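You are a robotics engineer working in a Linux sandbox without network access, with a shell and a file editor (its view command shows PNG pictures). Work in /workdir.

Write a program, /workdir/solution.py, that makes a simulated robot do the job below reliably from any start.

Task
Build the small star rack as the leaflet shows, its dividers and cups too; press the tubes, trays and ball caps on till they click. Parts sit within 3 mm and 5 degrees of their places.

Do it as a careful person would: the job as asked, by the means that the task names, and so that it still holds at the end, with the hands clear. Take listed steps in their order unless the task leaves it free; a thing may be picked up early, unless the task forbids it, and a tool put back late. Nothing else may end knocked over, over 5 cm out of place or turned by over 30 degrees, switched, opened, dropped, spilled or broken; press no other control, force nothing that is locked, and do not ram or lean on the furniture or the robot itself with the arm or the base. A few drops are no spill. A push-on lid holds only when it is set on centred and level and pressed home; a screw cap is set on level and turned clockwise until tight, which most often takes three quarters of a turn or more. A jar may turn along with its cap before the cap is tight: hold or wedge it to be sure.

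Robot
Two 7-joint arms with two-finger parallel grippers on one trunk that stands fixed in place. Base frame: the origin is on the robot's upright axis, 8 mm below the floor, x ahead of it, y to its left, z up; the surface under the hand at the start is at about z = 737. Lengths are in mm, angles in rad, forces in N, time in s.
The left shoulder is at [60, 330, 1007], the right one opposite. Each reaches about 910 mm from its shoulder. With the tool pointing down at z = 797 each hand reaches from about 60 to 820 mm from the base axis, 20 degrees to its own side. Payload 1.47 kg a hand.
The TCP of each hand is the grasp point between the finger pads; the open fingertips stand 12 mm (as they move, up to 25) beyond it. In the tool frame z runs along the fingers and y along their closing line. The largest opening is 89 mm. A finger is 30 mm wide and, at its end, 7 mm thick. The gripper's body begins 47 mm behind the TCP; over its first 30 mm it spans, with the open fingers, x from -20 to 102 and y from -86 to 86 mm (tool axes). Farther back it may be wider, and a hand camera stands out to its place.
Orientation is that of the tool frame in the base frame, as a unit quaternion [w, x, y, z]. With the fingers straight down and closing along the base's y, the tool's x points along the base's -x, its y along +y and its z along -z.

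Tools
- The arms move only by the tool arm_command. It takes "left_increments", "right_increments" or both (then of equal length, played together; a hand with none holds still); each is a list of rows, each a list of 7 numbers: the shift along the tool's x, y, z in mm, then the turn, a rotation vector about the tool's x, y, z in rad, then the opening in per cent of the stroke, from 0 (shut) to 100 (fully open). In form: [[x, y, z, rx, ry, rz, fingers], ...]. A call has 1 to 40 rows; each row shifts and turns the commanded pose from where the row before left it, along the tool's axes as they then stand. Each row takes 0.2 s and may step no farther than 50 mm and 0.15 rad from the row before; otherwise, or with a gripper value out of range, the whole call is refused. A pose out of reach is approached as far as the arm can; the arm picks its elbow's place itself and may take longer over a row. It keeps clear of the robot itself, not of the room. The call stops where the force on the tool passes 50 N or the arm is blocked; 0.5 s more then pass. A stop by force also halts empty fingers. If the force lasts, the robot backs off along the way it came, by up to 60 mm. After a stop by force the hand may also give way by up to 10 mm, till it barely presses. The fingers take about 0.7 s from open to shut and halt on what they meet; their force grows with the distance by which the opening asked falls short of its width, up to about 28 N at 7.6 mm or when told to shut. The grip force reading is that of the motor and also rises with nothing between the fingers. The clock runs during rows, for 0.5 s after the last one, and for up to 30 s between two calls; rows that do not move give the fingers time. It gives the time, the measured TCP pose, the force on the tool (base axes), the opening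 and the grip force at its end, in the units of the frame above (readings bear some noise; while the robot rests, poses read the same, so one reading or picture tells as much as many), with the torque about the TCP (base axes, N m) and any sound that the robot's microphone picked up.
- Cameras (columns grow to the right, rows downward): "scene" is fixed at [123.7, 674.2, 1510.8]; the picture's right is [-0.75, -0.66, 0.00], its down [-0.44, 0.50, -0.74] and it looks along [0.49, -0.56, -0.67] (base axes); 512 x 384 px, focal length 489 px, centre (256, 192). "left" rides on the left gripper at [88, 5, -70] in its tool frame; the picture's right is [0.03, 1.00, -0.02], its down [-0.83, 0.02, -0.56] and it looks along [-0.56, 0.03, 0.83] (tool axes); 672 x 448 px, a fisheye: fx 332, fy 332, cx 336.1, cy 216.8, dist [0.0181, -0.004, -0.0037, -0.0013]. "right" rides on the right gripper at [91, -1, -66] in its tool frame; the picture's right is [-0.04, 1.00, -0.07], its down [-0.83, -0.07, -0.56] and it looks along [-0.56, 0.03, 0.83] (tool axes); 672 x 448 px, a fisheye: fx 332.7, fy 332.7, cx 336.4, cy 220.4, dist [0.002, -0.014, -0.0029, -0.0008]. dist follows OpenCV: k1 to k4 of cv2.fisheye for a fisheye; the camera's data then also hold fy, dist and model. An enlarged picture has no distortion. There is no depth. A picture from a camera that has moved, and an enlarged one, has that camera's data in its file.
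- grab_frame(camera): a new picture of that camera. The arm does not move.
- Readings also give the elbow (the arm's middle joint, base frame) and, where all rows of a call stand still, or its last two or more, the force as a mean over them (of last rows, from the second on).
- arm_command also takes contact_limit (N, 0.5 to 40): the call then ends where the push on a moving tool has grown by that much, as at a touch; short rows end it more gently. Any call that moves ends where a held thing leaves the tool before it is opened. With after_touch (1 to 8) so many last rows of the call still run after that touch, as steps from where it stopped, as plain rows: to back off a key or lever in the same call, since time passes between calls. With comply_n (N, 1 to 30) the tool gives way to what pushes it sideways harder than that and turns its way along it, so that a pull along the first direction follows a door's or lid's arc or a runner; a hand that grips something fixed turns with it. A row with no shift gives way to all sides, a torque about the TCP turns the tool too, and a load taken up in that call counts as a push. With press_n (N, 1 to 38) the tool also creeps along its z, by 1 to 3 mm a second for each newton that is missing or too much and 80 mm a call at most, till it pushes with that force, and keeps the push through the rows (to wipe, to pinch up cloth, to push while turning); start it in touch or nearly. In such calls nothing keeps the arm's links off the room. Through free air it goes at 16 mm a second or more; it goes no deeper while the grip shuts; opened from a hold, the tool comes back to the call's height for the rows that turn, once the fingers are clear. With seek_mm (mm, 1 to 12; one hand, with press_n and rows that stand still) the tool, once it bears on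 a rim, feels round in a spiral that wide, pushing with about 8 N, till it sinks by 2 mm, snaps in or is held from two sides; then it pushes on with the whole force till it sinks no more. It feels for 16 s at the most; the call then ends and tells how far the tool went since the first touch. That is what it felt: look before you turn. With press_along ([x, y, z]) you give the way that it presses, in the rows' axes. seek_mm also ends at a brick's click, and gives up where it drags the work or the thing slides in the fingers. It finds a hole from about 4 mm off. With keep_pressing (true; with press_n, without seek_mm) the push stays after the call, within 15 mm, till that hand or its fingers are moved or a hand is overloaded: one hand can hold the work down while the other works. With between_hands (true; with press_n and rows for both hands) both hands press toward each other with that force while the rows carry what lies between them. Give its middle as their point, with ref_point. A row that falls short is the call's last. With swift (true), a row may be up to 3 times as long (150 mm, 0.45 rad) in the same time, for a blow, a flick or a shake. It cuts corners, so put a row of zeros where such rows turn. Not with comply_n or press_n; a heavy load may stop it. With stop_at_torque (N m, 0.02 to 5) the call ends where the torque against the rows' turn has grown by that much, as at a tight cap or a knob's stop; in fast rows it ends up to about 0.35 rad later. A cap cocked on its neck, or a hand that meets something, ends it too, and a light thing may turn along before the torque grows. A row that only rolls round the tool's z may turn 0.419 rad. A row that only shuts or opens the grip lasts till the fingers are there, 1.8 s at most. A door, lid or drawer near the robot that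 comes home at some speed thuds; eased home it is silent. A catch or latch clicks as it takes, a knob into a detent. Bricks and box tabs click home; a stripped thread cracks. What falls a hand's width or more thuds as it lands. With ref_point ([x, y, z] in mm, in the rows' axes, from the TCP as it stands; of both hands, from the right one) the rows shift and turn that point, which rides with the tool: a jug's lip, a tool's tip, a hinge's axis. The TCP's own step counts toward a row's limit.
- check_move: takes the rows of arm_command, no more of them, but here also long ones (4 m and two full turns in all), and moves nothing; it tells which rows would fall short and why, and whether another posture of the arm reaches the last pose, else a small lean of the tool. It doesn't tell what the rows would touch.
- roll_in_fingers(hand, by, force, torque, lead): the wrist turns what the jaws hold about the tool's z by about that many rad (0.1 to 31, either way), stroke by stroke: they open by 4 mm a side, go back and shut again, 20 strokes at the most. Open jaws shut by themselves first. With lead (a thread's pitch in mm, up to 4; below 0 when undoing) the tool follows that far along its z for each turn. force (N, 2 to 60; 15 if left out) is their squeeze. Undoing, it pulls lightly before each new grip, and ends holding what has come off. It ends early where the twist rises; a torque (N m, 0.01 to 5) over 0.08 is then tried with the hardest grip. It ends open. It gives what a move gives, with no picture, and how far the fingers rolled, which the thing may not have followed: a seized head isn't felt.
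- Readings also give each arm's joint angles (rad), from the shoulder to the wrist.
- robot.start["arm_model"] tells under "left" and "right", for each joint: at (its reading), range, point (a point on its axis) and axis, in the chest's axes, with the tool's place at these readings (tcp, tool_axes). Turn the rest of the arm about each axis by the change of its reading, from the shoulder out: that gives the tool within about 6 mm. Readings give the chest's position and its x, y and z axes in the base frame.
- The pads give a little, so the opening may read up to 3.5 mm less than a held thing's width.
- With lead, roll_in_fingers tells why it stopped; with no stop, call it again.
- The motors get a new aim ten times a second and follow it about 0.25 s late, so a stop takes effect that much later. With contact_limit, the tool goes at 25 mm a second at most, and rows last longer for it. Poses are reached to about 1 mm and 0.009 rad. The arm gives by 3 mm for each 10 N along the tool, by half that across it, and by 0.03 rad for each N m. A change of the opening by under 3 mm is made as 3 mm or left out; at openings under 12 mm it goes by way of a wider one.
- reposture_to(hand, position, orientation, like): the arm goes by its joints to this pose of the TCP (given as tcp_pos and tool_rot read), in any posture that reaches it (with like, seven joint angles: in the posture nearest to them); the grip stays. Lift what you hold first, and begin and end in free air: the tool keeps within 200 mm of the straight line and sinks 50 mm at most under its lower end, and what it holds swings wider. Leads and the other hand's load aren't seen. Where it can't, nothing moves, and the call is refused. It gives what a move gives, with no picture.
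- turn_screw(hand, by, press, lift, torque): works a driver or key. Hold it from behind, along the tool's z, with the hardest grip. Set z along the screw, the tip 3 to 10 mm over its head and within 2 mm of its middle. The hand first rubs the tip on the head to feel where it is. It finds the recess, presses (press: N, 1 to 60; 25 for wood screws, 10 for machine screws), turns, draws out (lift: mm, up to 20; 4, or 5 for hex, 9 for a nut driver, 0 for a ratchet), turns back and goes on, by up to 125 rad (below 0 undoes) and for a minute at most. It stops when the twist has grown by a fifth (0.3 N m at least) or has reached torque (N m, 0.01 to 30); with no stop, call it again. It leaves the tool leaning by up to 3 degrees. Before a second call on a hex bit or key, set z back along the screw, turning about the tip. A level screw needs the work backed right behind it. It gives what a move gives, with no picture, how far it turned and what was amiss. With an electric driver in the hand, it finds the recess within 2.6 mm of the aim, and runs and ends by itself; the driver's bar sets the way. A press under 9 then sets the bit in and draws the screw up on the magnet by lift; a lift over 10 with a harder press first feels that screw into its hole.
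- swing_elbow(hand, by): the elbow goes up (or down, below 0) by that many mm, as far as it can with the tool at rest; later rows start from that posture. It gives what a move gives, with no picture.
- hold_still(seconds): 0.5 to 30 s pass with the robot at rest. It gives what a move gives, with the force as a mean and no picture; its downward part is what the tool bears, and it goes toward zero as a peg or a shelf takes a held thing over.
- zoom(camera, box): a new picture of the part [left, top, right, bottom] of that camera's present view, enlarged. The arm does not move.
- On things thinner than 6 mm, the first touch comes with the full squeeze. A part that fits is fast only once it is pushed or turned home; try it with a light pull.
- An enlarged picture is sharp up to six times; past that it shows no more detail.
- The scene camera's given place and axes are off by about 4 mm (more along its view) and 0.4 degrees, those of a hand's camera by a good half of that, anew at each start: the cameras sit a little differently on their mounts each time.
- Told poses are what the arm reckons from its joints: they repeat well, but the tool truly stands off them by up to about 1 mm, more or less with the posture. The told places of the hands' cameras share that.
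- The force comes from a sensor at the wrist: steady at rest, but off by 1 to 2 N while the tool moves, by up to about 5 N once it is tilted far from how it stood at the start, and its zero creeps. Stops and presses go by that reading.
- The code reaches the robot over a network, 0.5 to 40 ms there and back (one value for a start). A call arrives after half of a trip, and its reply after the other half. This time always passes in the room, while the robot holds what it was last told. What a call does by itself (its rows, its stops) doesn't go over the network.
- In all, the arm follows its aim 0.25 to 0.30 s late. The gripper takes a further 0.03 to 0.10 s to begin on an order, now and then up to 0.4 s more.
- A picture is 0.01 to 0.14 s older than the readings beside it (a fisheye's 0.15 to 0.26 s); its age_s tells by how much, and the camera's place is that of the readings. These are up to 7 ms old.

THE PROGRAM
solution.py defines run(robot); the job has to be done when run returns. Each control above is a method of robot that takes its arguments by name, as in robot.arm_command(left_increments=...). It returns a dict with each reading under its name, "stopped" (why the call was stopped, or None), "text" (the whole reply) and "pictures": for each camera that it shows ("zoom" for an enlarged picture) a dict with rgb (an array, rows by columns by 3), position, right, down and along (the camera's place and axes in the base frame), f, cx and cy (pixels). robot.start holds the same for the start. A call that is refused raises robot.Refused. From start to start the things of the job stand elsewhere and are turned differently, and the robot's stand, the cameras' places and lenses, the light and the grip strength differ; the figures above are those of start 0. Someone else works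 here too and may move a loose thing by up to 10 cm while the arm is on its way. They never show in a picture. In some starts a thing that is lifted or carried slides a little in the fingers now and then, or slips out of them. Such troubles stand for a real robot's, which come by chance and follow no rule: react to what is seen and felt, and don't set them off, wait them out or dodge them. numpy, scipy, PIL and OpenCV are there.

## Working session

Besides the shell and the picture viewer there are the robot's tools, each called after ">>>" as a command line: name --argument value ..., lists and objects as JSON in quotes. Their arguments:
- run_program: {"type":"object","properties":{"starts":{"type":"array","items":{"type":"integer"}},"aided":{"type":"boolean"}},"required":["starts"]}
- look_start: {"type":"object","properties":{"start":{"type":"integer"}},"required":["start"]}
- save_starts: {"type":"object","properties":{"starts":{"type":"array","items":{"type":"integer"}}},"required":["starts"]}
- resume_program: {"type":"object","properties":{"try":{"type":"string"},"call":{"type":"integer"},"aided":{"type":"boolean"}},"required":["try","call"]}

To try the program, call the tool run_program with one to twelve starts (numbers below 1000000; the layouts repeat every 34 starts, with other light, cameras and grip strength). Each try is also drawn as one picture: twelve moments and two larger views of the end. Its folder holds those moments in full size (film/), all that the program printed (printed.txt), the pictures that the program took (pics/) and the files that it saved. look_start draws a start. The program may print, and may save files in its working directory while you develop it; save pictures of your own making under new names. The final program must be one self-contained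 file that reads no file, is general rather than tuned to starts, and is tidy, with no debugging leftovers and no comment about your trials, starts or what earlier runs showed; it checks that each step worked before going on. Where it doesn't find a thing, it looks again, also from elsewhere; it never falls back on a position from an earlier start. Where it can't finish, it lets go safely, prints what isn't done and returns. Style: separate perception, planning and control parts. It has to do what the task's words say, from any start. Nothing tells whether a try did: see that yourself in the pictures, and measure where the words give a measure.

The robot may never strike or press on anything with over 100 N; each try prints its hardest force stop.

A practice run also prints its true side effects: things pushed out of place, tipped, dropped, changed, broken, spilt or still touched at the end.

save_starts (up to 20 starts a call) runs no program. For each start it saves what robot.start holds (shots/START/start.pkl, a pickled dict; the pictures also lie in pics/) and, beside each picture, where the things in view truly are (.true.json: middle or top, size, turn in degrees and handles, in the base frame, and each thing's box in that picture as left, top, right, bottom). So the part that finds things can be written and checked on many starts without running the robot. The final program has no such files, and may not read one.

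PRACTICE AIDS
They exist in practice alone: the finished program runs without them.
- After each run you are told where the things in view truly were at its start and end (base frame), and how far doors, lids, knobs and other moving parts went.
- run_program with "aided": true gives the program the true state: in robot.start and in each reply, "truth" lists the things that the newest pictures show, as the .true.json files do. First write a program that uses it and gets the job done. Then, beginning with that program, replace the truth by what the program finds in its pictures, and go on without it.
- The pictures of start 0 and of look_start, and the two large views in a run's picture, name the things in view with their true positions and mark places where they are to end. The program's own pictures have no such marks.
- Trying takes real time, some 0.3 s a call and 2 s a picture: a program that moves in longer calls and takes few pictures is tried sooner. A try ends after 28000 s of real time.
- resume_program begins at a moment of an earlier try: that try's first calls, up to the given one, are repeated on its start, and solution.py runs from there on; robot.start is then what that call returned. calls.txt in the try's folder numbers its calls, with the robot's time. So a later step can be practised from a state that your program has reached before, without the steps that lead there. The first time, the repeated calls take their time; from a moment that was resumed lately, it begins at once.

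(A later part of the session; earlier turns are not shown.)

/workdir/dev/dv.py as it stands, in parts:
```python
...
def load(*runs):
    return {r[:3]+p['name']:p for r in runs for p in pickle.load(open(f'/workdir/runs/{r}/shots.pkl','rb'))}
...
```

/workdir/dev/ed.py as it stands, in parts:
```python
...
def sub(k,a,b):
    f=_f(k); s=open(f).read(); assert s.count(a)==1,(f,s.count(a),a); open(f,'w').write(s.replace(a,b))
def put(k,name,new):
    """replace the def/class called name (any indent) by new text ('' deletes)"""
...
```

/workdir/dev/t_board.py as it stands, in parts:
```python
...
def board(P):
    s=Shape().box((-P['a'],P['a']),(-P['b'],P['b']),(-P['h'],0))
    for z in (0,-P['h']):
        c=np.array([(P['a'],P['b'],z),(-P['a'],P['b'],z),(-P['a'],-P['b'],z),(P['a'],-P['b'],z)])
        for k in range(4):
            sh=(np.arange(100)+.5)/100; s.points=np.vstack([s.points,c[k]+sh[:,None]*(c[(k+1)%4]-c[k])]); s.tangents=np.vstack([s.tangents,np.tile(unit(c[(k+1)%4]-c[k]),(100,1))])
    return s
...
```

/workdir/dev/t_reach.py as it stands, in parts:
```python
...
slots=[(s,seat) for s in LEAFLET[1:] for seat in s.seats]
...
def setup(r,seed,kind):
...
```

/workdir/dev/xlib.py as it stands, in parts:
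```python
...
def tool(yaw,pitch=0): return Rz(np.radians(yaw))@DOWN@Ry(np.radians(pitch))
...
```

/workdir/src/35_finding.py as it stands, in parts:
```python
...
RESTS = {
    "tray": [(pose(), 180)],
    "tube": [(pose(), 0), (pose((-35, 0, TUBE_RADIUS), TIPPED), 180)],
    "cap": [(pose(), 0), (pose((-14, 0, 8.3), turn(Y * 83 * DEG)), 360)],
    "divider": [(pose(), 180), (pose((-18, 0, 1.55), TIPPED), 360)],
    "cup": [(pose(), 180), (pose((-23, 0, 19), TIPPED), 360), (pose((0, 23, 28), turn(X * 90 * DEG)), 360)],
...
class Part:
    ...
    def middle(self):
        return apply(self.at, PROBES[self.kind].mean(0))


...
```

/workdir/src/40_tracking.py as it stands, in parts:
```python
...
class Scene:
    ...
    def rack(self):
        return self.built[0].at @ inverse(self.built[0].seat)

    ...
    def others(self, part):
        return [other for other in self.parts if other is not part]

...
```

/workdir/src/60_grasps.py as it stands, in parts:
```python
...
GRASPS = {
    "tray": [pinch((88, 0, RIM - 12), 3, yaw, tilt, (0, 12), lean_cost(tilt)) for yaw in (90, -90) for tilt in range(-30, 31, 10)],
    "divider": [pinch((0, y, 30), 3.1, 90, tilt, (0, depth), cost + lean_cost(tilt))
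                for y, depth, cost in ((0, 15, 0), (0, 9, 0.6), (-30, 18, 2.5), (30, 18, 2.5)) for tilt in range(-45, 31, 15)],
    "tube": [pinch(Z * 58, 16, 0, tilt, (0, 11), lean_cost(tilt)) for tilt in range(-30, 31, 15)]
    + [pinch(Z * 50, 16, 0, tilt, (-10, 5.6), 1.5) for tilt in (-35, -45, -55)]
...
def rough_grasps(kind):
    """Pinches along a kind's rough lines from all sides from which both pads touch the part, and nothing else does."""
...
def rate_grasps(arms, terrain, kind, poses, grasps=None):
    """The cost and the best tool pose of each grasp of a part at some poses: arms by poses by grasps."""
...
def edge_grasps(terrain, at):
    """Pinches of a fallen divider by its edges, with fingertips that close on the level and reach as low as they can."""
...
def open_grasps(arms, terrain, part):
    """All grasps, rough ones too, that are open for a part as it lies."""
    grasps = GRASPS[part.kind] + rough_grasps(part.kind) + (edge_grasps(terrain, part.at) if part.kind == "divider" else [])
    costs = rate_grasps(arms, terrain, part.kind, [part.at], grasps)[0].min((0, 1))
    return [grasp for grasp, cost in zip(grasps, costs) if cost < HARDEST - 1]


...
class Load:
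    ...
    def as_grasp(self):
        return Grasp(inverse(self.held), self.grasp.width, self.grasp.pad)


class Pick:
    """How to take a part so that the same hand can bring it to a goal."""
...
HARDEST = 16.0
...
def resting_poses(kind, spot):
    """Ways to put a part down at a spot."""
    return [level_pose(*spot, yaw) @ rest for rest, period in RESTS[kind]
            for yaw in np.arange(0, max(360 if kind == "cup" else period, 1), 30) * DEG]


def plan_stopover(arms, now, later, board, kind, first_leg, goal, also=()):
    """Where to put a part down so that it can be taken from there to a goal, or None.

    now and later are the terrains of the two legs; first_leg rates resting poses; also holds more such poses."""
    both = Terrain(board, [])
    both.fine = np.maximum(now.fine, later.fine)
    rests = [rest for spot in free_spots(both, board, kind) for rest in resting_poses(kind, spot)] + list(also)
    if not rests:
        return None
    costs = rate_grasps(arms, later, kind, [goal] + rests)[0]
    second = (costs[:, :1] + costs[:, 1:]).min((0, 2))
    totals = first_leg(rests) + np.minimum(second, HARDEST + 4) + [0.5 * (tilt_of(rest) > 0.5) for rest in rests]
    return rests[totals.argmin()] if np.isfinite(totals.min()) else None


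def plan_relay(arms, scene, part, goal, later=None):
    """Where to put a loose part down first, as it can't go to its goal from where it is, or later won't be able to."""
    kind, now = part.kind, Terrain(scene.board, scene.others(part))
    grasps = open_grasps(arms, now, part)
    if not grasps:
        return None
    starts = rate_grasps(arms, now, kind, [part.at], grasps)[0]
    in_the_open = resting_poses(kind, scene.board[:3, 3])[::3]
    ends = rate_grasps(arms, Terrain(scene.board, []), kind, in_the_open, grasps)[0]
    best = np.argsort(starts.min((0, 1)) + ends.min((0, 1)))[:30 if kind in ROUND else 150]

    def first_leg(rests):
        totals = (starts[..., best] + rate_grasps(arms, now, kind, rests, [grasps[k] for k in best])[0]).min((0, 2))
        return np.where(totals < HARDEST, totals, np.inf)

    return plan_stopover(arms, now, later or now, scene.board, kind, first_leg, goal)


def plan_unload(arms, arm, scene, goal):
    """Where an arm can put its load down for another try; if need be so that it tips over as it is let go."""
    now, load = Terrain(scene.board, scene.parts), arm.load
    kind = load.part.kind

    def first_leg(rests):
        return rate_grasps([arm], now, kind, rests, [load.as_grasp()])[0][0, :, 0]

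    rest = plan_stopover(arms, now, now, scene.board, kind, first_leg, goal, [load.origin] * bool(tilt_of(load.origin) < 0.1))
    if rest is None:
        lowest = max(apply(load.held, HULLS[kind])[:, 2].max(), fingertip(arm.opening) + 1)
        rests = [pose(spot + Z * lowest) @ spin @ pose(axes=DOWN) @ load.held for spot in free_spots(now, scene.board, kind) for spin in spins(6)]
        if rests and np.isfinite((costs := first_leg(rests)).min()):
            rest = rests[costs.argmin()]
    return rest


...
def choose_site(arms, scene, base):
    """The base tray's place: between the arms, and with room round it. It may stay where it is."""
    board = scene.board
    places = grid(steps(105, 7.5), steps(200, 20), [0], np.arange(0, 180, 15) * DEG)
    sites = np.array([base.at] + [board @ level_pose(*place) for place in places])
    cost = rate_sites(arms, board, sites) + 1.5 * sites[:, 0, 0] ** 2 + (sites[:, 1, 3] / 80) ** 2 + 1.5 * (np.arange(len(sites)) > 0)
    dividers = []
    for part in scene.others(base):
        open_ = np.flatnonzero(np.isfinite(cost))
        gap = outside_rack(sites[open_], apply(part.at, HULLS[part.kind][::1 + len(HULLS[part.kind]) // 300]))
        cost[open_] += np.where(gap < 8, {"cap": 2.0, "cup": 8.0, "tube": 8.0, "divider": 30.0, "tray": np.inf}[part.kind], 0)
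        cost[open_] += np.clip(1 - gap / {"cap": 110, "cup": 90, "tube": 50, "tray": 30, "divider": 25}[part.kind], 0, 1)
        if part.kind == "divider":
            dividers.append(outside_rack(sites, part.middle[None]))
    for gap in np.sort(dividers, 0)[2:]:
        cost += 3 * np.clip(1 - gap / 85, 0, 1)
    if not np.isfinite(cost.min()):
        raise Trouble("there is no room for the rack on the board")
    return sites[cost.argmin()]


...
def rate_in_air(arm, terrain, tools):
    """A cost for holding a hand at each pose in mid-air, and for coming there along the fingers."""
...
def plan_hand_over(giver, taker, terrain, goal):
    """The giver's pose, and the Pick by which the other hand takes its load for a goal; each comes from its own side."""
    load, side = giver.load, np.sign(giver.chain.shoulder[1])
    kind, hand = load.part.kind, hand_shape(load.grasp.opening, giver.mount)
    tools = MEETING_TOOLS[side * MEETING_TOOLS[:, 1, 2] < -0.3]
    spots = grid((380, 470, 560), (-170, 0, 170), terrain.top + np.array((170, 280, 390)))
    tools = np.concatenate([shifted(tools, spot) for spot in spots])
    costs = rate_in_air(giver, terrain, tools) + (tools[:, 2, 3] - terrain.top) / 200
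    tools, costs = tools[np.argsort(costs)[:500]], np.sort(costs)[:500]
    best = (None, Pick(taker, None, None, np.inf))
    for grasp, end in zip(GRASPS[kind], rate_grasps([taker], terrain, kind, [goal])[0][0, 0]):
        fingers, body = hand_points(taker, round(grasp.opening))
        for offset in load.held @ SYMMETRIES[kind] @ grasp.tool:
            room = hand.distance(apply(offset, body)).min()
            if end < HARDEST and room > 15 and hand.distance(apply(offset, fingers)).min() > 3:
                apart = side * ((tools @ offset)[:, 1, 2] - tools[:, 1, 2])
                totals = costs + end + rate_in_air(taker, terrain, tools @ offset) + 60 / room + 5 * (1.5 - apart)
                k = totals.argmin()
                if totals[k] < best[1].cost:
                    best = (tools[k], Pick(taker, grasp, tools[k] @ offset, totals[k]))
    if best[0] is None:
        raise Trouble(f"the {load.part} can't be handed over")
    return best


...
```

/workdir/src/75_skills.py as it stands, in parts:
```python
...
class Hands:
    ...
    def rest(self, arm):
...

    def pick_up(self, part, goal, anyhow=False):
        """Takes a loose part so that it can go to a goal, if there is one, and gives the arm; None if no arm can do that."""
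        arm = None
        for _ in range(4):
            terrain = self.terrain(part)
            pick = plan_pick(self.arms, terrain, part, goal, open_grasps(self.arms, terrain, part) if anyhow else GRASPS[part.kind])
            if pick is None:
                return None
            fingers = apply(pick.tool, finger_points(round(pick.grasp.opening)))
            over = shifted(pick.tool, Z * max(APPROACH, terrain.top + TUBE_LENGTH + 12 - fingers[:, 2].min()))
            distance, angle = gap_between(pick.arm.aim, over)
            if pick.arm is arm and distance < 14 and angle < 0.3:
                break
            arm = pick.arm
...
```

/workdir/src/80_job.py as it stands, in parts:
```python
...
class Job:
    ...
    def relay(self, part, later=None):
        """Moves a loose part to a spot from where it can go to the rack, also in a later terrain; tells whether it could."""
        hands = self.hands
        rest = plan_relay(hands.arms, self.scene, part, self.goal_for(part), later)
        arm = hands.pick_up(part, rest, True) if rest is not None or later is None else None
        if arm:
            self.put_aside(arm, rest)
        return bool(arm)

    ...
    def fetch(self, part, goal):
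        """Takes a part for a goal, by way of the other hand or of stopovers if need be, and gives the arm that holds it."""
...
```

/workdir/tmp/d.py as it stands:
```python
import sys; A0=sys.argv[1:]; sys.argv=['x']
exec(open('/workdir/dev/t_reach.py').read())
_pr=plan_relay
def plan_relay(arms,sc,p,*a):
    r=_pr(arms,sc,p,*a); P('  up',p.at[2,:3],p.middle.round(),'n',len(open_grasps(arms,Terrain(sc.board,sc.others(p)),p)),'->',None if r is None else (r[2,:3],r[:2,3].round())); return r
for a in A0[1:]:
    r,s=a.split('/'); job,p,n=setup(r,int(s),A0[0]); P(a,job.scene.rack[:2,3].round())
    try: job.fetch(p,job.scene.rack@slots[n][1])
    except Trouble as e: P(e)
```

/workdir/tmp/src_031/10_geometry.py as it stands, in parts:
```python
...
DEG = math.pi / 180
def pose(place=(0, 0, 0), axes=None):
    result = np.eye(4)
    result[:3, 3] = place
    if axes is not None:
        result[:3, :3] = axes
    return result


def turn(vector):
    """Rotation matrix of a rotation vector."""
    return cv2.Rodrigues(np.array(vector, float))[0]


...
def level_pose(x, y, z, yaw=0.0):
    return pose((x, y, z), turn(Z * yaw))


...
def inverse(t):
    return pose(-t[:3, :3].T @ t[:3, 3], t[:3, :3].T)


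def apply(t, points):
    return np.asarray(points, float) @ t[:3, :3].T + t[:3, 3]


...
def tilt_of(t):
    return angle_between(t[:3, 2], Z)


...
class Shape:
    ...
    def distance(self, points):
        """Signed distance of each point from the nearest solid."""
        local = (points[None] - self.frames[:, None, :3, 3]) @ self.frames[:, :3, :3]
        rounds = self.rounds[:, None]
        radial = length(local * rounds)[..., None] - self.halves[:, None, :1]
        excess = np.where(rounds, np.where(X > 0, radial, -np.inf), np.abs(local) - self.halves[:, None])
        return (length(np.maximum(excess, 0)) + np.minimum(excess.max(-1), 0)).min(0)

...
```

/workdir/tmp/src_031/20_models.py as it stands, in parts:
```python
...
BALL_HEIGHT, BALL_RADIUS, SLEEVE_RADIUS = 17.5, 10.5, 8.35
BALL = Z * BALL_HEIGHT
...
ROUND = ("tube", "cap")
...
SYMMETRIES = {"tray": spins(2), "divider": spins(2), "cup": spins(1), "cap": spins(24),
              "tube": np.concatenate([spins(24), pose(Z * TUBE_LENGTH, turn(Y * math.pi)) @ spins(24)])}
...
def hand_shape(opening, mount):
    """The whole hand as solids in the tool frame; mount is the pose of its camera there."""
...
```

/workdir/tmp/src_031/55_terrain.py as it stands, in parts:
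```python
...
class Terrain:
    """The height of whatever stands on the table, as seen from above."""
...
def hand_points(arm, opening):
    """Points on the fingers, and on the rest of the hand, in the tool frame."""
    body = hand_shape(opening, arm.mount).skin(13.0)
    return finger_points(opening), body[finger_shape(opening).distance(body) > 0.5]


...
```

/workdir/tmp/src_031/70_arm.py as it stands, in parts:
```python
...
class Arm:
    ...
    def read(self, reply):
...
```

```bash
cd /workdir && cat > tmp/e.py <<'EOF'
import sys; A0=sys.argv[1:]; sys.argv=['x']
exec(open('/workdir/dev/t_reach.py').read())
for a in A0[1:]:
    r,s=a.split('/'); job,p,n=setup(r,int(s),A0[0]); sc=job.scene; arms=job.hands.arms
    now=Terrain(sc.board,sc.others(p)); gs=open_grasps(arms,now,p); P(a,'tilt',tilt_of(p.at)/DEG,p.middle.round(),len(gs))
    st=rate_grasps(arms,now,'cap',[p.at],gs)[0].min((0,1)); op=resting_poses('cap',sc.board[:3,3]); P(len(op),[round(tilt_of(o)/DEG) for o in op])
    en=rate_grasps(arms,Terrain(sc.board,[]),'cap',op,gs)[0].min((0,1))
    for g,s,e in sorted(zip(gs,st,en),key=lambda t:t[0].tool[2,2]): P('  zdir',round(math.degrees(math.acos(-g.tool[2,2]))),'x',g.tool[2,0].round(2),'y',g.tool[2,1].round(2),g.pad.round(1),g.width,round(s,1),round(e,1))
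EOF
OMP_NUM_THREADS=1 python tmp/e.py cap 31:17/2 2>&1 | head -70; grep -n "RESTS" -A8 src/3*.py | head -40
```

```text
31:17/2 tilt 177.80444269391813 [458. 124. 753.] 24
13 [0, 83, 83, 83, 83, 83, 83, 83, 83, 83, 83, 83, 83]
  zdir 120 x -0.87 y 0.0 [-9.   0.  18.9] 21 4.1 inf
  zdir 120 x -0.87 y 0.0 [-9.   0.  18.9] 21 4.1 inf
  zdir 135 x 0.71 y 0.0 [ 9.   0.  18.9] 21 3.3 inf
  zdir 135 x 0.71 y 0.0 [ 9.   0.  18.9] 21 3.3 inf
  zdir 135 x -0.71 y 0.0 [-9.   0.  18.9] 21 3.9 inf
  zdir 135 x -0.71 y 0.0 [-9.   0.  18.9] 21 3.9 inf
  zdir 150 x 0.5 y 0.0 [ 9.   0.  18.9] 21 2.7 inf
  zdir 150 x 0.5 y 0.0 [ 9.   0.  18.9] 21 2.7 inf
  zdir 150 x -0.5 y 0.0 [-9.   0.  18.9] 21 2.9 inf
  zdir 150 x -0.5 y 0.0 [-9.   0.  18.9] 21 2.9 inf
  zdir 165 x -0.26 y 0.0 [ 0.   0.  18.4] 21 2.3 inf
  zdir 165 x -0.26 y 0.0 [-9.   0.  18.9] 21 2.8 inf
  zdir 165 x 0.26 y 0.0 [ 0.   0.  18.4] 21 2.1 inf
  zdir 165 x 0.26 y 0.0 [ 9.   0.  18.9] 21 2.6 inf
  zdir 165 x -0.26 y 0.0 [ 0.   0.  18.4] 21 2.3 inf
  zdir 165 x -0.26 y 0.0 [-9.   0.  18.9] 21 2.8 inf
  zdir 165 x 0.26 y 0.0 [ 0.   0.  18.4] 21 2.1 inf
  zdir 165 x 0.26 y 0.0 [ 9.   0.  18.9] 21 2.6 inf
  zdir 180 x 0.0 y 0.0 [ 0.   0.  18.4] 21 2.8 inf
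  zdir 180 x 0.0 y 0.0 [-9.   0.  18.9] 21 3.3 inf
  zdir 180 x 0.0 y 0.0 [ 9.   0.  18.9] 21 3.2 inf
  zdir 180 x 0.0 y 0.0 [ 0.   0.  18.4] 21 2.8 inf
  zdir 180 x 0.0 y 0.0 [-9.   0.  18.9] 21 3.3 inf
  zdir 180 x 0.0 y 0.0 [ 9.   0.  18.9] 21 3.2 inf
src/35_finding.py:48:RESTS = {
src/35_finding.py-49-    "tray": [(pose(), 180)],
src/35_finding.py-50-    "tube": [(pose(), 0), (pose((-35, 0, TUBE_RADIUS), TIPPED), 180)],
src/35_finding.py-51-    "cap": [(pose(), 0), (pose((-14, 0, 8.3), turn(Y * 83 * DEG)), 360)],
src/35_finding.py-52-    "divider": [(pose(), 180), (pose((-18, 0, 1.55), TIPPED), 360)],
src/35_finding.py-53-    "cup": [(pose(), 180), (pose((-23, 0, 19), TIPPED), 360), (pose((0, 23, 28), turn(X * 90 * DEG)), 360)],
src/35_finding.py-54-}
src/35_finding.py-55-# Points of each kind that show its colour from most sides.
src/35_finding.py-56-PROBES = {
--
src/35_finding.py:142:        for (rest, period), (height, where) in itertools.product(RESTS[kind], floors):
src/35_finding.py-143-            inside = apply(shifted(rest, Z * height), PROBES[kind])
src/35_finding.py-144-            half = np.abs(inside[:, :2]).max(0) + (20 if kind == "tray" else 10)
src/35_finding.py-145-            around = np.array(rounded_rectangle(*half, half.min() * 0.6, Z * inside[:, 2].mean()))[::2 if period == 0 else 1]
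src/35_finding.py-146-            yaws = np.arange(0, max(period, 1), min(30, 280 / half.max())) * DEG
src/35_finding.py-147-            best, which = np.full(self.cells.shape[:2], -1.0, np.float32), np.zeros(self.cells.shape[:2], int)
src/35_finding.py-148-            for k, yaw in enumerate(yaws):
src/35_finding.py-149-                score = self.mean_cue(colour, inside @ turn(Z * yaw).T) - 0.7 * self.mean_cue(colour, around @ turn(Z * yaw).T)
src/35_finding.py-150-                which[score > best] = k
```

```bash
cd /workdir && cat src/40_tracking.py && cat dev/mock.py
```

```text
# ======================================================================================
# PERCEPTION: what is known of the table, and keeping it up to date
# ======================================================================================

# The support of a fit that tells that a part is there, and of one that leaves no doubt about how it lies.
SURE, CLEAR = 0.42, 0.68


def fit_held(load, views):
    """Fits a part between the fingers, where it may have slid or turned; the pose is in the base frame."""
    shape, tool = load.part.shape, views[0].tool
    at, pads = tool @ load.held, tool @ pose(load.grasp.pad)
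    best = Fit(at)
    for shift, swivel, step in ((3, 4, 0.7), (12, 24, 1.3)):
        if load.part.kind == "cap":
            fit = fit_cap(at, views, tool[:3, :3], [(shift, 2 * (load.grasp.width > 2 * BALL_RADIUS), shift)], 20.0)
        else:
            guess = search_pose(shape, at, views, pads, (shift, 0, shift), (0, swivel, 0), step)
            guess = search_pose(shape, guess, views, pads, (0, 0, 0), (2 * (load.part.kind != "tube"), 0, 0), 0.7)
            free = Freedom(pads, (shift / 2, 0.3, shift / 2), (1.5, swivel / 2, 1))
            fit = refine_pose(shape, guess, views, free, at, (1.4, 0.9, 0.6, 0.4))
        if fit.support > best.support + 0.03:
            best = fit
        if best.support > 0.7:
            break
    return best


class Scene:
    """The board and the parts that are on it or in the rack; a part that is held or lost is not among them."""

    def __init__(self):
        self.board, self.parts = level_pose(505, 0, BOARD_GUESS), []

    @property
    def built(self):
        return [part for part in self.parts if part.seat is not None]

    @property
    def loose(self):
        return [part for part in self.parts if part.seat is None]

    @property
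    def rack(self):
        return self.built[0].at @ inverse(self.built[0].seat)

    @property
    def top_tray(self):
        return [part for part in self.built if part.kind == "tray"][-1]

    def others(self, part):
        return [other for other in self.parts if other is not part]

    def bears(self, part):
        """Whether a loose part lies on or in the rack."""
        local = apply(inverse(self.rack), part.middle) if self.built else 0 * Z
        return local[2] > FLOOR_TOP - 1 and (np.abs(local[:2]) < POSTS[0]).all()

    def move_rack(self, rack):
        for part in self.built:
            part.at = rack @ part.seat

    def missing(self, held=()):
        """How many of each colour and kind are not accounted for."""
        known = [(part.colour, part.kind) for part in self.parts + list(held)]
        return {sort: count - known.count(sort) for sort, count in KIT.items() if known.count(sort) < count}

    def floors(self, cells, in_trays=True):
        """Where a part may rest, as heights, each with the cells that it covers: board, table and the trays' insides."""
        local = (cells - self.board[:2, 3]) @ self.board[:2, :2]
        outside = (np.abs(local) - BOARD_HALF).max(-1)
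        top = self.board[2, 3]
        floors = [(top, outside < 4), (top - BOARD_THICKNESS, (outside > 0) & on_bare_table(local))]
        for tray in self.parts:
            if in_trays and tray.kind == "tray":
                local = (cells - tray.at[:2, 3]) @ tray.at[:2, :2]
                floors.append((tray.at[2, 3] + FLOOR_TOP, (np.abs(local) < POSTS[0] - 5).all(-1)))
        return floors

    def find(self, views, held=(), middle=None, half=(310, 560)):
        """Adds the missing parts that some views show, within a window."""
        overhead = Overhead(views, self.board, self.board[:2, 3] if middle is None else middle[:2], half)
        for (colour, kind), count in self.missing(held).items():
            floors = self.floors(overhead.cells, middle is not None and kind != "tray")
            self.parts += find_parts(overhead, colour, kind, count, self.parts, floors)

    def level_board(self):
        """Takes the board's height from the parts that stand on it, which tell it better than its rim."""
        feet = [part.at[2, 3] for part in self.loose if part.kind != "tray" and tilt_of(part.at) < 0.1]
        feet = [foot for foot in feet if abs(foot - self.board[2, 3]) < 4]
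        if len(feet) > 3:
            self.board = shifted(self.board, Z * (np.median(feet) - self.board[2, 3]))

    def least_seen(self, views, hint):
        """The spot on the table near a hint that the views show least."""
        spots = apply(self.board, grid(steps(220, 20), steps(500, 20), [12]))
        seen = sum(trust(view, spots, view.project(spots)) * ~view.mask(self.parts).blockers.hides(spots, view.eye) for view in views)
        merit = np.exp(-length(spots[:, :2] - hint[:2]) / 220) / (0.25 + seen)
        for part in self.parts:
            merit[part.shape.distance(apply(inverse(part.at), spots)) < 8] = 0
        return spots[ndimage.uniform_filter(merit.reshape(23, -1), 5, mode="constant").argmax()]

    def come_to_rest(self, kind, at, sight=Z):
        """A pose set right: levelled if it is nearly a usual one, and on a floor if one is near along a line of sight."""
        middle = apply(at, PROBES[kind].mean(0))
        ups = [(at @ move)[:3, :3] @ rest[2, :3] for rest, _ in RESTS[kind] for move in SYMMETRIES[kind]]
        level = pose(middle, swing(max(ups, key=lambda up: up[2]), Z)) @ shifted(at, -middle)
        rest = level if offset_between(kind, level, at) < 3.5 else at
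        lowest = apply(rest, SKINS[kind])[:, 2].min()
        gap = min((height - lowest for height, covers in self.floors(middle[:2]) if covers), key=abs, default=FAR)
        return shifted(rest, sight * gap / sight[2]) if abs(gap) < (7.5 if kind == "cap" else 3.5 * (rest is level)) else at

    def sightings(self, view, held):
        """The colours of missing parts that a view shows, each with its spot."""
        return [(colour, spot) for colour, kind in self.missing(held)
                for spot in Silhouette(view, self.board, colour, self.parts).patches(LEAST_AREA[kind])[:2]]

    def find_tumbled(self, views, held, colour, spot):
        """Adds the missing part of a colour that views from several sides show at a spot, and gives it, or None."""
        silhouettes = [Silhouette(view, self.board, colour, self.parts) for view in views]
        fits = {kind: fit_tumbled(kind, silhouettes, spot) for other, kind in self.missing(held) if other == colour}
        kind = max(fits, key=lambda kind: fits[kind].support)
        if fits[kind].support < SURE or fits[kind].count < 60:
            return None
        part = Part(colour, kind, self.come_to_rest(kind, fits[kind].at))
        part.studied = True
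        self.parts.append(part)
        return part

    def refit(self, part, view):
        """Fits a loose part again in a close view, and tells whether it is there as it was thought to be."""
        views = [view.mask(self.others(part))]
        if part.kind == "cap":
            fit = fit_cap(part.at, views, swing(Z, part.middle - view.eye), [(20, 20, 0), (2, 2, 16)], 1.5)
            fit.at = self.come_to_rest(part.kind, fit.at, view.eye - part.middle)
        else:
            fit = fit_resting(part.kind, part.at, views, 6, not part.studied)
        if part.studied and fit.support < CLEAR:
            fit = refine_pose(part.shape, fit.at, views, Freedom(pose(part.middle), (2, 2, 1), (3, 3, 3)))
        if fit.support < (SURE + 0.1 if part.studied else CLEAR) or fit.count < 30:
            return False
        part.at, part.examined = fit.at, True
        return True

    def forget_moved(self, view, target):
        """Drops the loose parts near a target that a view should show, and does not."""
        for part in self.loose:
            if part is not target and length(part.middle - target.middle) < 220:
                view.mask(self.others(part))
                before = edge_support(part.shape, part.at, [view])
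                points = apply(part.at, PROBES[part.kind])
                in_sight = view.holds(view.project(points), 20) & ~view.blockers.hides(points, view.eye, 2.0)
                if in_sight.mean() > 0.7 and before.support < 0.33 and view.scale(part.middle) > 1.1:
                    if fit_resting(part.kind, part.at, [view], 5, False).support < 0.33:
                        self.parts.remove(part)

    def fit_rack(self, views, also=(), without=None):
        """Fits the rack by its top tray and the tubes on it, and tells whether it is still there."""
        built = [part for part in self.built if part is not without]
        level = max(part.seat[2, 3] for part in built if part.kind == "tray")
        shape, top = Shape(), [part for part in built if part.kind in ("tray", "tube") and part.seat[2, 3] > level - 1]
        for part in top:
            shape.add(part.shape, part.seat)
        for view in views:
            view.mask([part for part in self.parts if part not in top] + list(also))
        middle = apply(self.rack, Z * (level + RIM))
        frame = level_pose(*middle, yaw_of(self.rack))
        rack = frame @ pose(-Z * (level + RIM))
        for shift, yaw, step in ((3, 1.5, 0.8), (14, 8, 1.8)):
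            guess = search_pose(shape, rack, views, frame, (shift, shift, 0), (0, 0, yaw), step)
            guess = search_pose(shape, guess, views, frame, (2, 2, 3), (0, 0, 0), 0.8)
            fit = refine_pose(shape, guess, views, Freedom(frame, (shift, shift, 1.5), (0.3, 0.3, yaw)), rack)
            if fit.support > SURE + 0.1:
                break
        if fit.support > SURE:
            self.move_rack(fit.at)
        return fit.support > SURE

    def find_rack(self, view):
        """Finds the rack by its top tray where it has been moved farther, and tells whether it has."""
        tray = self.top_tray
        overhead = Overhead([view], self.board, tray.middle[:2], (260, 260))
        found = find_parts(overhead, tray.colour, "tray", 1, self.loose, [(tray.at[2, 3], True)])
        if found:
            self.move_rack(nearest_like("tray", found[0].at, tray.at) @ inverse(tray.seat))
        return bool(found)

    def fit_seated(self, part, views):
        """Fits a part that should be at its seat, apart from the rest of the rack."""
        for view in views:
            view.mask(self.others(part))
        frame = part.at @ pose(Z * {"cup": HOOK_UNDERSIDE, "tray": PEG}.get(part.kind, 0))
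        round_ = part.kind in ("tube", "cap")
        guess = search_pose(part.shape, shifted(part.at, Z * 3), views, frame, (0, 0, 6), (3, 3, 0), 0.7)
        free = Freedom(frame, (0.4, 0.4, 4) if round_ else (1, 1, 4), (1.5, 1.5, 0) if round_ else (2, 2, 1))
        return refine_pose(part.shape, guess, views, free, part.at, (1.4, 0.9, 0.6, 0.4))


"""offline logic/planner test: true poses instead of perception, IK instead of the robot. usage: mock.py [-d droprate] [-s seed] [-v] RUN:START..."""
exec(open('/workdir/dev/dv.py').read())
import traceback,builtins
A=sys.argv[1:]; opt=lambda k,d: (A.pop(A.index(k)+1),A.remove(k))[0] if k in A else d
RATE=float(opt('-d',0)); SEED=int(opt('-s',0)); V='-v' in A; A=[a for a in A if a!='-v']; W={}
def out(s): W['out'].append(s); V and builtins.print(s)
def print(s): out('<%s>'%s.replace('Trying again: ','').replace('the ',''))
SPARE_TRIES=int(os.environ.get('SPARE',SPARE_TRIES))
class Rob:
    class Refused(Exception): pass
def _init(s,robot,side):
    m=W['S']['arms'][side=='right']; s.robot,s.side,s.chain,s.load,s.busy,s.clicks,s.failures=robot,side,Chain(W['S']['model'],side),None,False,0,[]
    s.mount,s.told_mount,s.asked,s.opening,s.stopped,s.force=m[0],m[1],STROKE,STROKE,None,np.zeros(3); s.at=s.aim=s.rest; s.joints=s.chain.solve(s.at[None])[0][0]
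def _command(s,poses,**o):
    g=np.array([gap_between(a,b) for a,b in zip([s.aim]+poses,poses)]); assert g[:,0].max()<50 and g[:,1].max()<.15,g.max(0); assert 0<=s.asked<=STROKE
    W['t']+=.2*len(poses)+.5; s.at=s.aim=poses[-1]; s.joints=s.chain.solve(s.at[None])[0][0]; s.stopped=None
    if s.asked or not s.load: s.opening=s.asked
    if s.load and len(poses)>8 and not o and W['r'].random()<RATE: s.opening=0; s.at=s.aim=poses[W['r'].integers(len(poses))]; s.joints=s.chain.solve(s.at[None])[0][0]; p=s.load.part; e=Slipped(s); drop(p,e.where); raise e
    return True
def drop(p,where):
    sc=W['job'].scene; r=W['r']; t=Terrain(sc.board,sc.parts); rests=[x for x,_ in RESTS[p.kind]]+([pose(Z*45.5,turn(X*math.pi))] if p.kind=='cup' else [])
    for k in range(3000):
        xy=where[:2]+r.normal(0,25+k/10,2); fl=[h for h,c in sc.floors(xy,p.kind!='tray') if c]
        if not fl: continue
        at=level_pose(*xy,max(fl),r.random()*7)@rests[r.integers(len(rests)>1,len(rests))]
        if p.kind=='divider' and .6<t.rise(apply(at,SKINS[p.kind]),1)<34:
            from scipy.optimize import linprog
            c=apply(at,(0,0,17)); q=apply(at,SKINS[p.kind]); q=q[q[:,2]<c[2]-1]; a,b,z=linprog([0,0,1],-np.c_[(q-c)[:,:2],np.ones(len(q))],-t.heights(q,1),bounds=[(-.7,.7)]*2+[(None,None)]).x
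            at=pose((c[0],c[1],z+1.6),swing(Z,(-a,-b,1)))@shifted(at,-c); at=shifted(at,Z*t.rise(apply(at,SKINS[p.kind]),1))
            if np.hypot(a,b)>.69 or apply(at,(0,0,17))[2]>z+3.5: continue
        if t.rise(apply(at,HULLS[p.kind]),1)<.6 and on_bare_table(apply(inverse(sc.board),at[:3,3])): W['lost'].append(Part(p.colour,p.kind,at)); out('DROP%s'%apply(inverse(sc.rack if sc.built else sc.board),W['lost'][-1].middle).round().astype(int)); return
def _feel(s,goal,force,step=5.):
    if force==2.5: goal=shifted(goal,Z*4)
    s.command(s.line_to(goal,step),contact_limit=force); s.stopped='touch' if step==2. else None; return 1.*(step==2. or force==2.5)
def _bear(s,*a): s.clicks+=1
class FV:
    def __init__(s,a): s.tool=a.at; s.eye=(a.at@a.mount)[:3,3]; s.hand=Shape()
    def mask(s,p): return s
def _can(s,poses): return s.chain.solve(np.array(poses))[1].max()<3
Arm.__init__,Arm.command,Arm.feel,Arm.bear_down,Arm.look,Arm.can_follow=_init,_command,_feel,_bear,lambda s,*a:FV(s),_can
def _find(s,*a): s.parts+=W['lost']; W['lost']=[]
def _refit(s,p,v): p.examined=True; return True
Scene.find,Scene.refit,Scene.forget_moved,Scene.fit_rack,Scene.fit_seated,Scene.sightings,Scene.least_seen=_find,_refit,lambda *a:0,lambda *a:True,lambda s,p,v:Fit(p.at,1),lambda *a:[],lambda s,v,h:np.r_[h[:2],s.board[2,3]+12]
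register=lambda *a:True; fit_held=lambda load,views:Fit(views[0].tool@load.held,1)
_grip=Hands.grip
def _g(s,pick,part,origin):
    f=pick.grasp.fits; pick.grasp.fits=lambda o:True; _grip(s,pick,part,origin); pick.grasp.fits=f; pick.arm.opening=pick.grasp.width
    if pick.cost>9 or V: out('%s%s%.0f%s'%(part.kind[:3],pick.arm.side[0].upper(),pick.cost,'' if pick.grasp in GRASPS[part.kind] else 'w%d'%pick.grasp.width))
Hands.grip=_g
def _survey(s):
    s.scene.board=W['S']['board']; s.scene.parts+=[Part(*p[:3]) for p in W['S']['parts']]
    for p in s.scene.parts: p.at=s.scene.come_to_rest(p.kind,p.at)
Hands.survey=_survey
_relay=Job.relay; Job.relay=lambda s,p,*a:(out('R'+p.kind[:3]),_relay(s,p,*a))[1]
Hands.study=lambda s,*a:None
_mr=Job.make_room
def _mroom(s,p):
    out('M')
    try: _mr(s,p)
    finally:
        if p not in s.scene.parts: W['lost'].append(p)
Job.make_room=_mroom
_dg=Hands.drag; Hands.drag=lambda s,*a:(out('G'),_dg(s,*a))[1]
_sh=Hands.shove_rack; Hands.shove_rack=lambda s,*a:(r:=_sh(s,*a),out('V' if r else 'v'))[0]
_ho=Hands.hand_over; Hands.hand_over=lambda s,*a:(out('H'),_ho(s,*a))[1]
def mock(r):
    W.update(S=list(pickle.load(open(rundir(r)+'/fits.pkl','rb'))['states'].values())[0],out=[],t=0,lost=[],r=np.random.default_rng([SEED,int(r.split(':')[1])])); t0=time.time()
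    j0=Job.__init__; Job.__init__=lambda s,rb:(j0(s,rb),W.update(job=s))[0]
    try: run(Rob())
    except Exception: out(' | '.join(l.strip() for l in traceback.format_exc().splitlines()[-5:]))
    Job.__init__=j0; o=W['out']; o=[x for k,x in enumerate(o) if x not in o[max(k-2,0):k] or x[0]!='<']
    builtins.print(r,'%.0fs'%(time.time()-t0),' '.join(o).replace('<The rack is built.>','OK')[:int(os.environ.get('L',420))],flush=True)
if __name__=='__main__':
    for r in A: mock(r)
```

```bash
cd /workdir && cat dev/ed.py mock mk && python - <<'EOF'
import sys; sys.path.insert(0,'dev')
from ed import *
put(60,'open_grasps','''def usual_grasps(arms, terrain, part):
    return GRASPS[part.kind]


def open_grasps(arms, terrain, part):
    """All grasps, rough ones too, that are open for a part as it lies; the easiest come first."""
    grasps = GRASPS[part.kind] + rough_grasps(part.kind) + (edge_grasps(terrain, part.at) if part.kind == "divider" else [])
    costs = rate_grasps(arms, terrain, part.kind, [part.at], grasps)[0].min((0, 1))
    return [grasps[k] for k in np.argsort(costs) if costs[k] < HARDEST - 1]


def takeovers(giver, taker, kind, given):
    """Ways to take a part from a hand that has it in a given grasp: the grasp, its pose seen from that hand, and the room left."""
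    hand = hand_shape(given.opening, giver.mount)
    for grasp in GRASPS[kind]:
        fingers, body = hand_points(taker, round(grasp.opening))
        for offset in inverse(given.tool) @ SYMMETRIES[kind] @ grasp.tool:
            if hand.distance(apply(offset, fingers)).min() > 3 and (room := hand.distance(apply(offset, body)).min()) > 15:
                yield grasp, offset, room


def giving_grasps(arms, terrain, part):
    """The easiest open grasps that leave the other hand a choice of ways to take the part over."""
    def leaves_choice(grasp):
        ways = (offset for _, offset, _ in takeovers(*arms, part.kind, grasp) if offset[2, 2] > -0.9)
        return len(list(itertools.islice(ways, 3))) == 3

    return list(itertools.islice(filter(leaves_choice, open_grasps(arms, terrain, part)), 6))
''')
sub(60,'''    kind, hand = load.part.kind, hand_shape(load.grasp.opening, giver.mount)
''','''    kind = load.part.kind
''')
sub(60,'''    for grasp, end in zip(GRASPS[kind], rate_grasps([taker], terrain, kind, [goal])[0][0, 0]):
        fingers, body = hand_points(taker, round(grasp.opening))
        for offset in load.held @ SYMMETRIES[kind] @ grasp.tool:
            room = hand.distance(apply(offset, body)).min()
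            if end < HARDEST and room > 15 and hand.distance(apply(offset, fingers)).min() > 3:
                apart = side * ((tools @ offset)[:, 1, 2] - tools[:, 1, 2])
                totals = costs + end + rate_in_air(taker, terrain, tools @ offset) + 60 / room + 5 * (1.5 - apart)
                k = totals.argmin()
                if totals[k] < best[1].cost:
                    best = (tools[k], Pick(taker, grasp, tools[k] @ offset, totals[k]))
''','''    ends = dict(zip(GRASPS[kind], rate_grasps([taker], terrain, kind, [goal])[0][0, 0]))
    for grasp, offset, room in takeovers(giver, taker, kind, load.as_grasp()):
        if ends[grasp] < HARDEST:
            apart = side * ((tools @ offset)[:, 1, 2] - tools[:, 1, 2])
            totals = costs + ends[grasp] + rate_in_air(taker, terrain, tools @ offset) + 60 / room + 5 * (1.5 - apart)
            k = totals.argmin()
            if totals[k] < best[1].cost:
                best = (tools[k], Pick(taker, grasp, tools[k] @ offset, totals[k]))
''')
put(60,'resting_poses','''# A cap that stands on its ball can't be laid flat with one grasp; let go aslant, it rolls over by itself.
ASLANT = [(pose(Z * BALL_RADIUS, turn(Y * tilt * DEG)) @ pose(-BALL), 360) for tilt in (120, 135)]


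def resting_poses(kind, spot):
    """Ways to put a part down at a spot."""
    return [level_pose(*spot, yaw) @ rest for rest, period in RESTS[kind] + ASLANT * (kind == "cap")
            for yaw in np.arange(0, max(360 if kind == "cup" else period, 1), 30) * DEG]
''')
sub(75,'def pick_up(self, part, goal, anyhow=False):','def pick_up(self, part, goal, grasps=usual_grasps):')
sub(75,'open_grasps(self.arms, terrain, part) if anyhow else GRASPS[part.kind])','grasps(self.arms, terrain, part))')
sub(80,'hands.pick_up(part, rest, True)','hands.pick_up(part, rest, open_grasps)')
sub(80,'''part.kind == "divider":
                giver = hands.pick_up(part, None, True)''','''(part.kind == "divider" or (part.kind == "cup" and tilt_of(part.at) > 0.5)):
                giver = hands.pick_up(part, None, giving_grasps)''')
EOF
./mk; export OMP_NUM_THREADS=1; (time python dev/t_reach.py 3 cup 31:15 31:16 31:17 31:18 31:39 > tmp/o1 2>&1) 2>&1 | grep real & (O=b.png python dev/t_reach.py 5 cap 31:15 31:16 31:17 31:18 31:19 > tmp/o2 2>&1); wait; cat tmp/o1 tmp/o2
```

```text
import glob,re
def _f(k): return glob.glob('/workdir/src/%s*.py'%k)[0] if str(k).isdigit() else k
def sub(k,a,b):
    f=_f(k); s=open(f).read(); assert s.count(a)==1,(f,s.count(a),a); open(f,'w').write(s.replace(a,b))
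def put(k,name,new):
    """replace the def/class called name (any indent) by new text ('' deletes)"""
    f=_f(k); L=open(f).read().split('\n'); hits=[i for i,l in enumerate(L) if re.match(r'\s*(def|class) %s\\b'%name,l) or re.match(r'\s*(def|class) %s[(:]'%name,l)]
    assert len(hits)==1,(f,name,hits); i=hits[0]; ind=len(L[i])-len(L[i].lstrip()); j=i+1
    while j<len(L) and (not L[j].strip() or len(L[j])-len(L[j].lstrip())>ind): j+=1
    if new.strip():
        while not L[j-1].strip(): j-=1
    L[i:j]=new.strip('\n').split('\n') if new.strip() else []; open(f,'w').write('\n'.join(L))
#!/bin/bash
# mock [opts] : all saved layouts on two cores
cd /workdir; export OMP_NUM_THREADS=1 OPENBLAS_NUM_THREADS=1
python dev/mock.py "$@" 16:0 16:1 17:3 17:5 17:7 17:11 17:13 & python dev/mock.py "$@" 16:2 16:4 17:6 17:8 17:10 17:12 17:14 17:15; wait
#!/bin/bash
cd /workdir
if [ "$1" = final ]; then cat src/*.py | sed -e :a -e '/^\n*$/{$d;N;ba' -e '}' > solution.py; else cat src/*.py dev/tap.py $1 > solution.py; fi
python -m py_compile solution.py
real	1m27.077s
  31:16 0 FAIL-H the purple cup can't be handed over
  31:17 2 FAIL-H the purple cup can't be handed over
  31:18 1 FAIL-H the purple cup can't be handed over
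  31:39 0 FAIL-H the purple cup can't be handed over
  31:39 1 FAIL-H the purple cup can't be handed over
cup {'H': 9, 'RH': 1, 'FAIL-H': 5}
cap {'R': 18, 'direct': 5, 'RWRVR': 1, 'RWRV': 1}
```

```bash
cd /workdir && cat > tmp/e.py <<'EOF'
import sys; A0=sys.argv[1:]; sys.argv=['x']
exec(open('/workdir/dev/t_reach.py').read())
_ph=plan_hand_over
def plan_hand_over(giver,taker,terrain,goal):
    l=giver.load; k=l.part.kind; P(' giver',giver.side,'up',l.origin[2,:3].round(1),'w',l.grasp.width,'z',l.grasp.tool[:3,2].round(2),'p',l.grasp.tool[:3,3].round(),goal[:3,3].round())
    ends=dict(zip(GRASPS[k],rate_grasps([taker],terrain,k,[goal])[0][0,0])); P('  ends',np.array(list(ends.values())).round())
    P('  ',[(GRASPS[k].index(g),round(o[2,2],2),round(r)) for g,o,r in takeovers(giver,taker,k,l.as_grasp())])
    return _ph(giver,taker,terrain,goal)
for a in A0[1:]:
    r,s=a.split('/'); job,p,n=setup(r,int(s),A0[0]); P(a,job.scene.rack[:2,3].round())
    try: job.fetch(p,job.scene.rack@slots[n][1])
    except Trouble as e: P(e)
EOF
OMP_NUM_THREADS=1 python tmp/e.py cup 31:16/0 31:17/2 31:18/1 31:39/0 31:39/1
```

```text
31:16/0 [478.  31.]
 giver right up [-1.  0.  0.] w 56 z [ 0.97  0.   -0.26] p [-17.  -0.  16.] [480. 141. 946.]
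  ends [ 1.  1.  1.  1.  1.  1.  2.  2.  2.  3. inf inf inf inf  2.  2.  2.  2.  2. inf inf inf]
   []
the purple cup can't be handed over
31:17/2 [552. -37.]
 giver right up [0. 1. 0.] w 38 z [-0. -1. -0.] p [ 0. 32. 13.] [560.  72. 955.]
  ends [ 3.  1.  1.  1.  1.  2.  2.  2.  3.  4. inf inf inf inf  2.  2.  2.  2.  2. inf inf inf]
   []
the purple cup can't be handed over
31:18/1 [531. -34.]
 giver left up [0. 1. 0.] w 38 z [ 0. -1.  0.] p [-0. 27. 13.] [519.  75. 956.]
  ends [inf inf  2.  1.  1.  1.  1.  2. inf inf inf inf inf inf inf inf inf inf inf inf inf inf]
   [(12, np.float64(-0.0), 21), (13, np.float64(-0.0), 25), (14, np.float64(-0.0), 18), (18, np.float64(-0.0), 20), (19, np.float64(-0.0), 25), (20, np.float64(0.0), 19)]
the purple cup can't be handed over
31:39/0 [518.  58.]
 giver right up [ 0.  0. -1.] w 56 z [-0.5   0.    0.87] p [12.  0.  4.] [514. -52. 960.]
  ends [ 1.  1.  2.  3. inf inf  3.  2.  1.  1. inf inf inf inf inf inf inf inf  4. inf inf inf]
   [(0, np.float64(-0.81), 27), (1, np.float64(-0.85), 30), (2, np.float64(-0.87), 34), (3, np.float64(-0.85), 30), (4, np.float64(-0.81), 27), (5, np.float64(-0.81), 27), (6, np.float64(-0.85), 30), (7, np.float64(-0.87), 34), (8, np.float64(-0.85), 30), (9, np.float64(-0.81), 27)]
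the purple cup can't be handed over
31:39/1 [518.  58.]
 giver right up [ 0.  0. -1.] w 38 z [-0.    0.26  0.97] p [ 0. 11.  0.] [514. -52. 960.]
  ends [ 1.  1.  2.  3. inf inf  3.  2.  1.  1. inf inf inf inf inf inf inf inf  4. inf inf inf]
   [(10, np.float64(-0.68), 24), (11, np.float64(-0.84), 29), (12, np.float64(-0.93), 35), (13, np.float64(-0.97), 38), (14, np.float64(-0.91), 32), (15, np.float64(-0.68), 24), (16, np.float64(-0.68), 24), (17, np.float64(-0.84), 29), (18, np.float64(-0.93), 34), (19, np.float64(-0.97), 38), (20, np.float64(-0.91), 33), (21, np.float64(-0.68), 24)]
the purple cup can't be handed over
```

```bash
cd /workdir && python - <<'EOF'
import sys; sys.path.insert(0,'dev')
from ed import *
sub(80,'''(part.kind == "divider" or (part.kind == "cup" and tilt_of(part.at) > 0.5)):''','''part.kind == "divider":''')
sub(60,'''for _, offset, _ in takeovers(*arms, part.kind, grasp) if offset[2, 2] > -0.9)''','''for _, offset, room in takeovers(*arms, part.kind, grasp) if offset[2, 2] > -0.9 and room > 19)''')
sub(60,'''    totals = first_leg(rests) + np.minimum(second, HARDEST + 4) + [0.5 * (tilt_of(rest) > 0.5) for rest in rests]
''','''    awkward = np.array([tilt_of(rest) / 3 + 0.5 * abs(rest[2, 1]) for rest in rests])
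    totals = first_leg(rests) + np.where(second < HARDEST, second + awkward, HARDEST + 20 * awkward)
''')
EOF
./mk; export OMP_NUM_THREADS=1; (python dev/t_reach.py 3 cup 31:15 31:16 31:17 31:18 31:39 > tmp/o1 2>&1; O=b.png python dev/t_reach.py 5 cap 31:17 31:18 31:19 >> tmp/o1 2>&1) & (O=c.png python dev/t_reach.py 8 divider 31:15 31:16 31:17 31:18 31:19 > tmp/o2 2>&1); wait; cat tmp/o1 tmp/o2
```

```text
  31:15 0 FAIL-RRRRRR the purple cup can't be brought to its place
  31:16 1 FAIL-RRRRRR the purple cup can't be brought to its place
  31:16 2 FAIL-RRRRRR the purple cup can't be brought to its place
  31:17 0 FAIL-RRRRRR the purple cup can't be brought to its place
  31:17 1 FAIL-RRRRRR the purple cup can't be brought to its place
  31:39 0 FAIL-RRRRRR the purple cup can't be brought to its place
cup {'FAIL-RRRRRR': 6, 'RR': 4, 'R': 4, 'RRR': 1}
cap {'RWRVR': 1, 'R': 10, 'direct': 3, 'RWRV': 1}
divider {'RVH': 4, 'H': 30, 'RWRVH': 5, 'RWH': 1}
```

```bash
cd /workdir && OMP_NUM_THREADS=1 python tmp/d.py cup 31:15/0 31:16/1 31:17/0 31:39/0 | cut -c1-150
```

```text
31:15/0 [565.  -4.]
  up [-1.  0.  0.] [413. 195. 763.] n 203 -> (array([-1.,  0.,  0.]), array([586., 244.]))
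  up [-1. -0. -0.] [563. 231. 763.] n 249 -> (array([-1.,  0.,  0.]), array([645., 270.]))
  up [-1. -0.  0.] [632. 247. 763.] n 201 -> (array([-1.,  0.,  0.]), array([645., 270.]))
  up [-1. -0.  0.] [632. 247. 763.] n 201 -> (array([-1.,  0.,  0.]), array([645., 270.]))
  up [-1.  0. -0.] [632. 247. 763.] n 201 -> (array([-1.,  0.,  0.]), array([645., 270.]))
  up [-1. -0. -0.] [632. 247. 763.] n 201 -> (array([-1.,  0.,  0.]), array([645., 270.]))
the purple cup can't be brought to its place
31:16/1 [478.  31.]
  up [ 0.  0. -1.] [444. 173. 749.] n 49 -> None
  up [ 0.5  -0.   -0.87] [542. 269. 759.] n 74 -> None
  up [ 0.5  -0.   -0.87] [542. 269. 759.] n 74 -> None
  up [ 0.5  -0.   -0.87] [542. 269. 759.] n 74 -> None
  up [ 0.5  -0.   -0.87] [542. 269. 759.] n 74 -> None
  up [ 0.5  -0.   -0.87] [542. 269. 759.] n 74 -> None
the purple cup can't be brought to its place
31:17/0 [552. -37.]
  up [ 0.  0. -1.] [ 355. -475.  758.] n 284 -> (array([-1.,  0.,  0.]), array([ 571., -296.]))
  up [-1.  0. -0.] [ 558. -274.  757.] n 212 -> (array([-1.,  0.,  0.]), array([ 650., -302.]))
  up [-1.  0. -0.] [ 637. -280.  757.] n 203 -> (array([-1.,  0.,  0.]), array([ 650., -302.]))
  up [-1.  0. -0.] [ 637. -280.  757.] n 203 -> (array([-1.,  0.,  0.]), array([ 650., -302.]))
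  up [-1.  0.  0.] [ 637. -280.  757.] n 203 -> (array([-1.,  0.,  0.]), array([ 650., -302.]))
  up [-1.  0.  0.] [ 637. -280.  757.] n 203 -> (array([-1.,  0.,  0.]), array([ 650., -302.]))
the purple cup can't be brought to its place
31:39/0 [518.  58.]
  up [ 0.  0. -1.] [ 323. -253.  763.] n 203 -> (array([0., 1., 0.]), array([ 606., -211.]))
  up [ 0.  1. -0.] [ 593. -188.  771.] n 171 -> (array([-1.,  0.,  0.]), array([ 546., -167.]))
  up [-1.  0.  0.] [ 523. -180.  762.] n 154 -> (array([-1.,  0.,  0.]), array([ 543., -246.]))
  up [-1.  0.  0.] [ 521. -259.  762.] n 226 -> (array([-1.,  0.,  0.]), array([ 612., -258.]))
  up [-1.  0.  0.] [ 590. -271.  762.] n 240 -> (array([-1.,  0.,  0.]), array([ 612., -258.]))
  up [-1.  0.  0.] [ 590. -271.  762.] n 240 -> (array([-1.,  0.,  0.]), array([ 612., -258.]))
the purple cup can't be brought to its place
```

```bash
cd /workdir && python - <<'EOF'
import sys; sys.path.insert(0,'dev')
from ed import *
sub(60,'''    best = np.argsort(starts.min((0, 1)) + ends.min((0, 1)))[:30 if kind in ROUND else 150]
''','''    best = np.unique(np.argsort((starts + ends).min(0))[:, :8 if kind in ROUND else 25])
''')
EOF
./mk; export OMP_NUM_THREADS=1; (python dev/t_reach.py 4 cup 31:15 31:16 31:17 31:18 31:39 > tmp/o1 2>&1) & (O=b.png python dev/t_reach.py 5 cap,tube 31:17 31:18 31:19 > tmp/o2 2>&1); wait; cat tmp/o1 tmp/o2
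```

```text
  31:16 1 FAIL-RRRRRR the purple cup can't be brought to its place
  31:16 2 FAIL-RRRRRR the purple cup can't be brought to its place
  31:16 3 FAIL-RRRRRR the purple cup can't be brought to its place
  31:17 0 FAIL-RRRRRR the purple cup can't be brought to its place
  31:17 1 FAIL-RRRRRR the purple cup can't be brought to its place
cup {'R': 7, 'RR': 6, 'FAIL-RRRRRR': 5, 'RRRRR': 1, 'RRR': 1}
cap {'RWRVR': 1, 'R': 10, 'direct': 3, 'RWRV': 1}
  31:18 3 FAIL-R the left arm has no way to where it should go
tube {'RV': 2, 'direct': 4, 'R': 7, 'FAIL-R': 1, 'RWRRR': 1}
```

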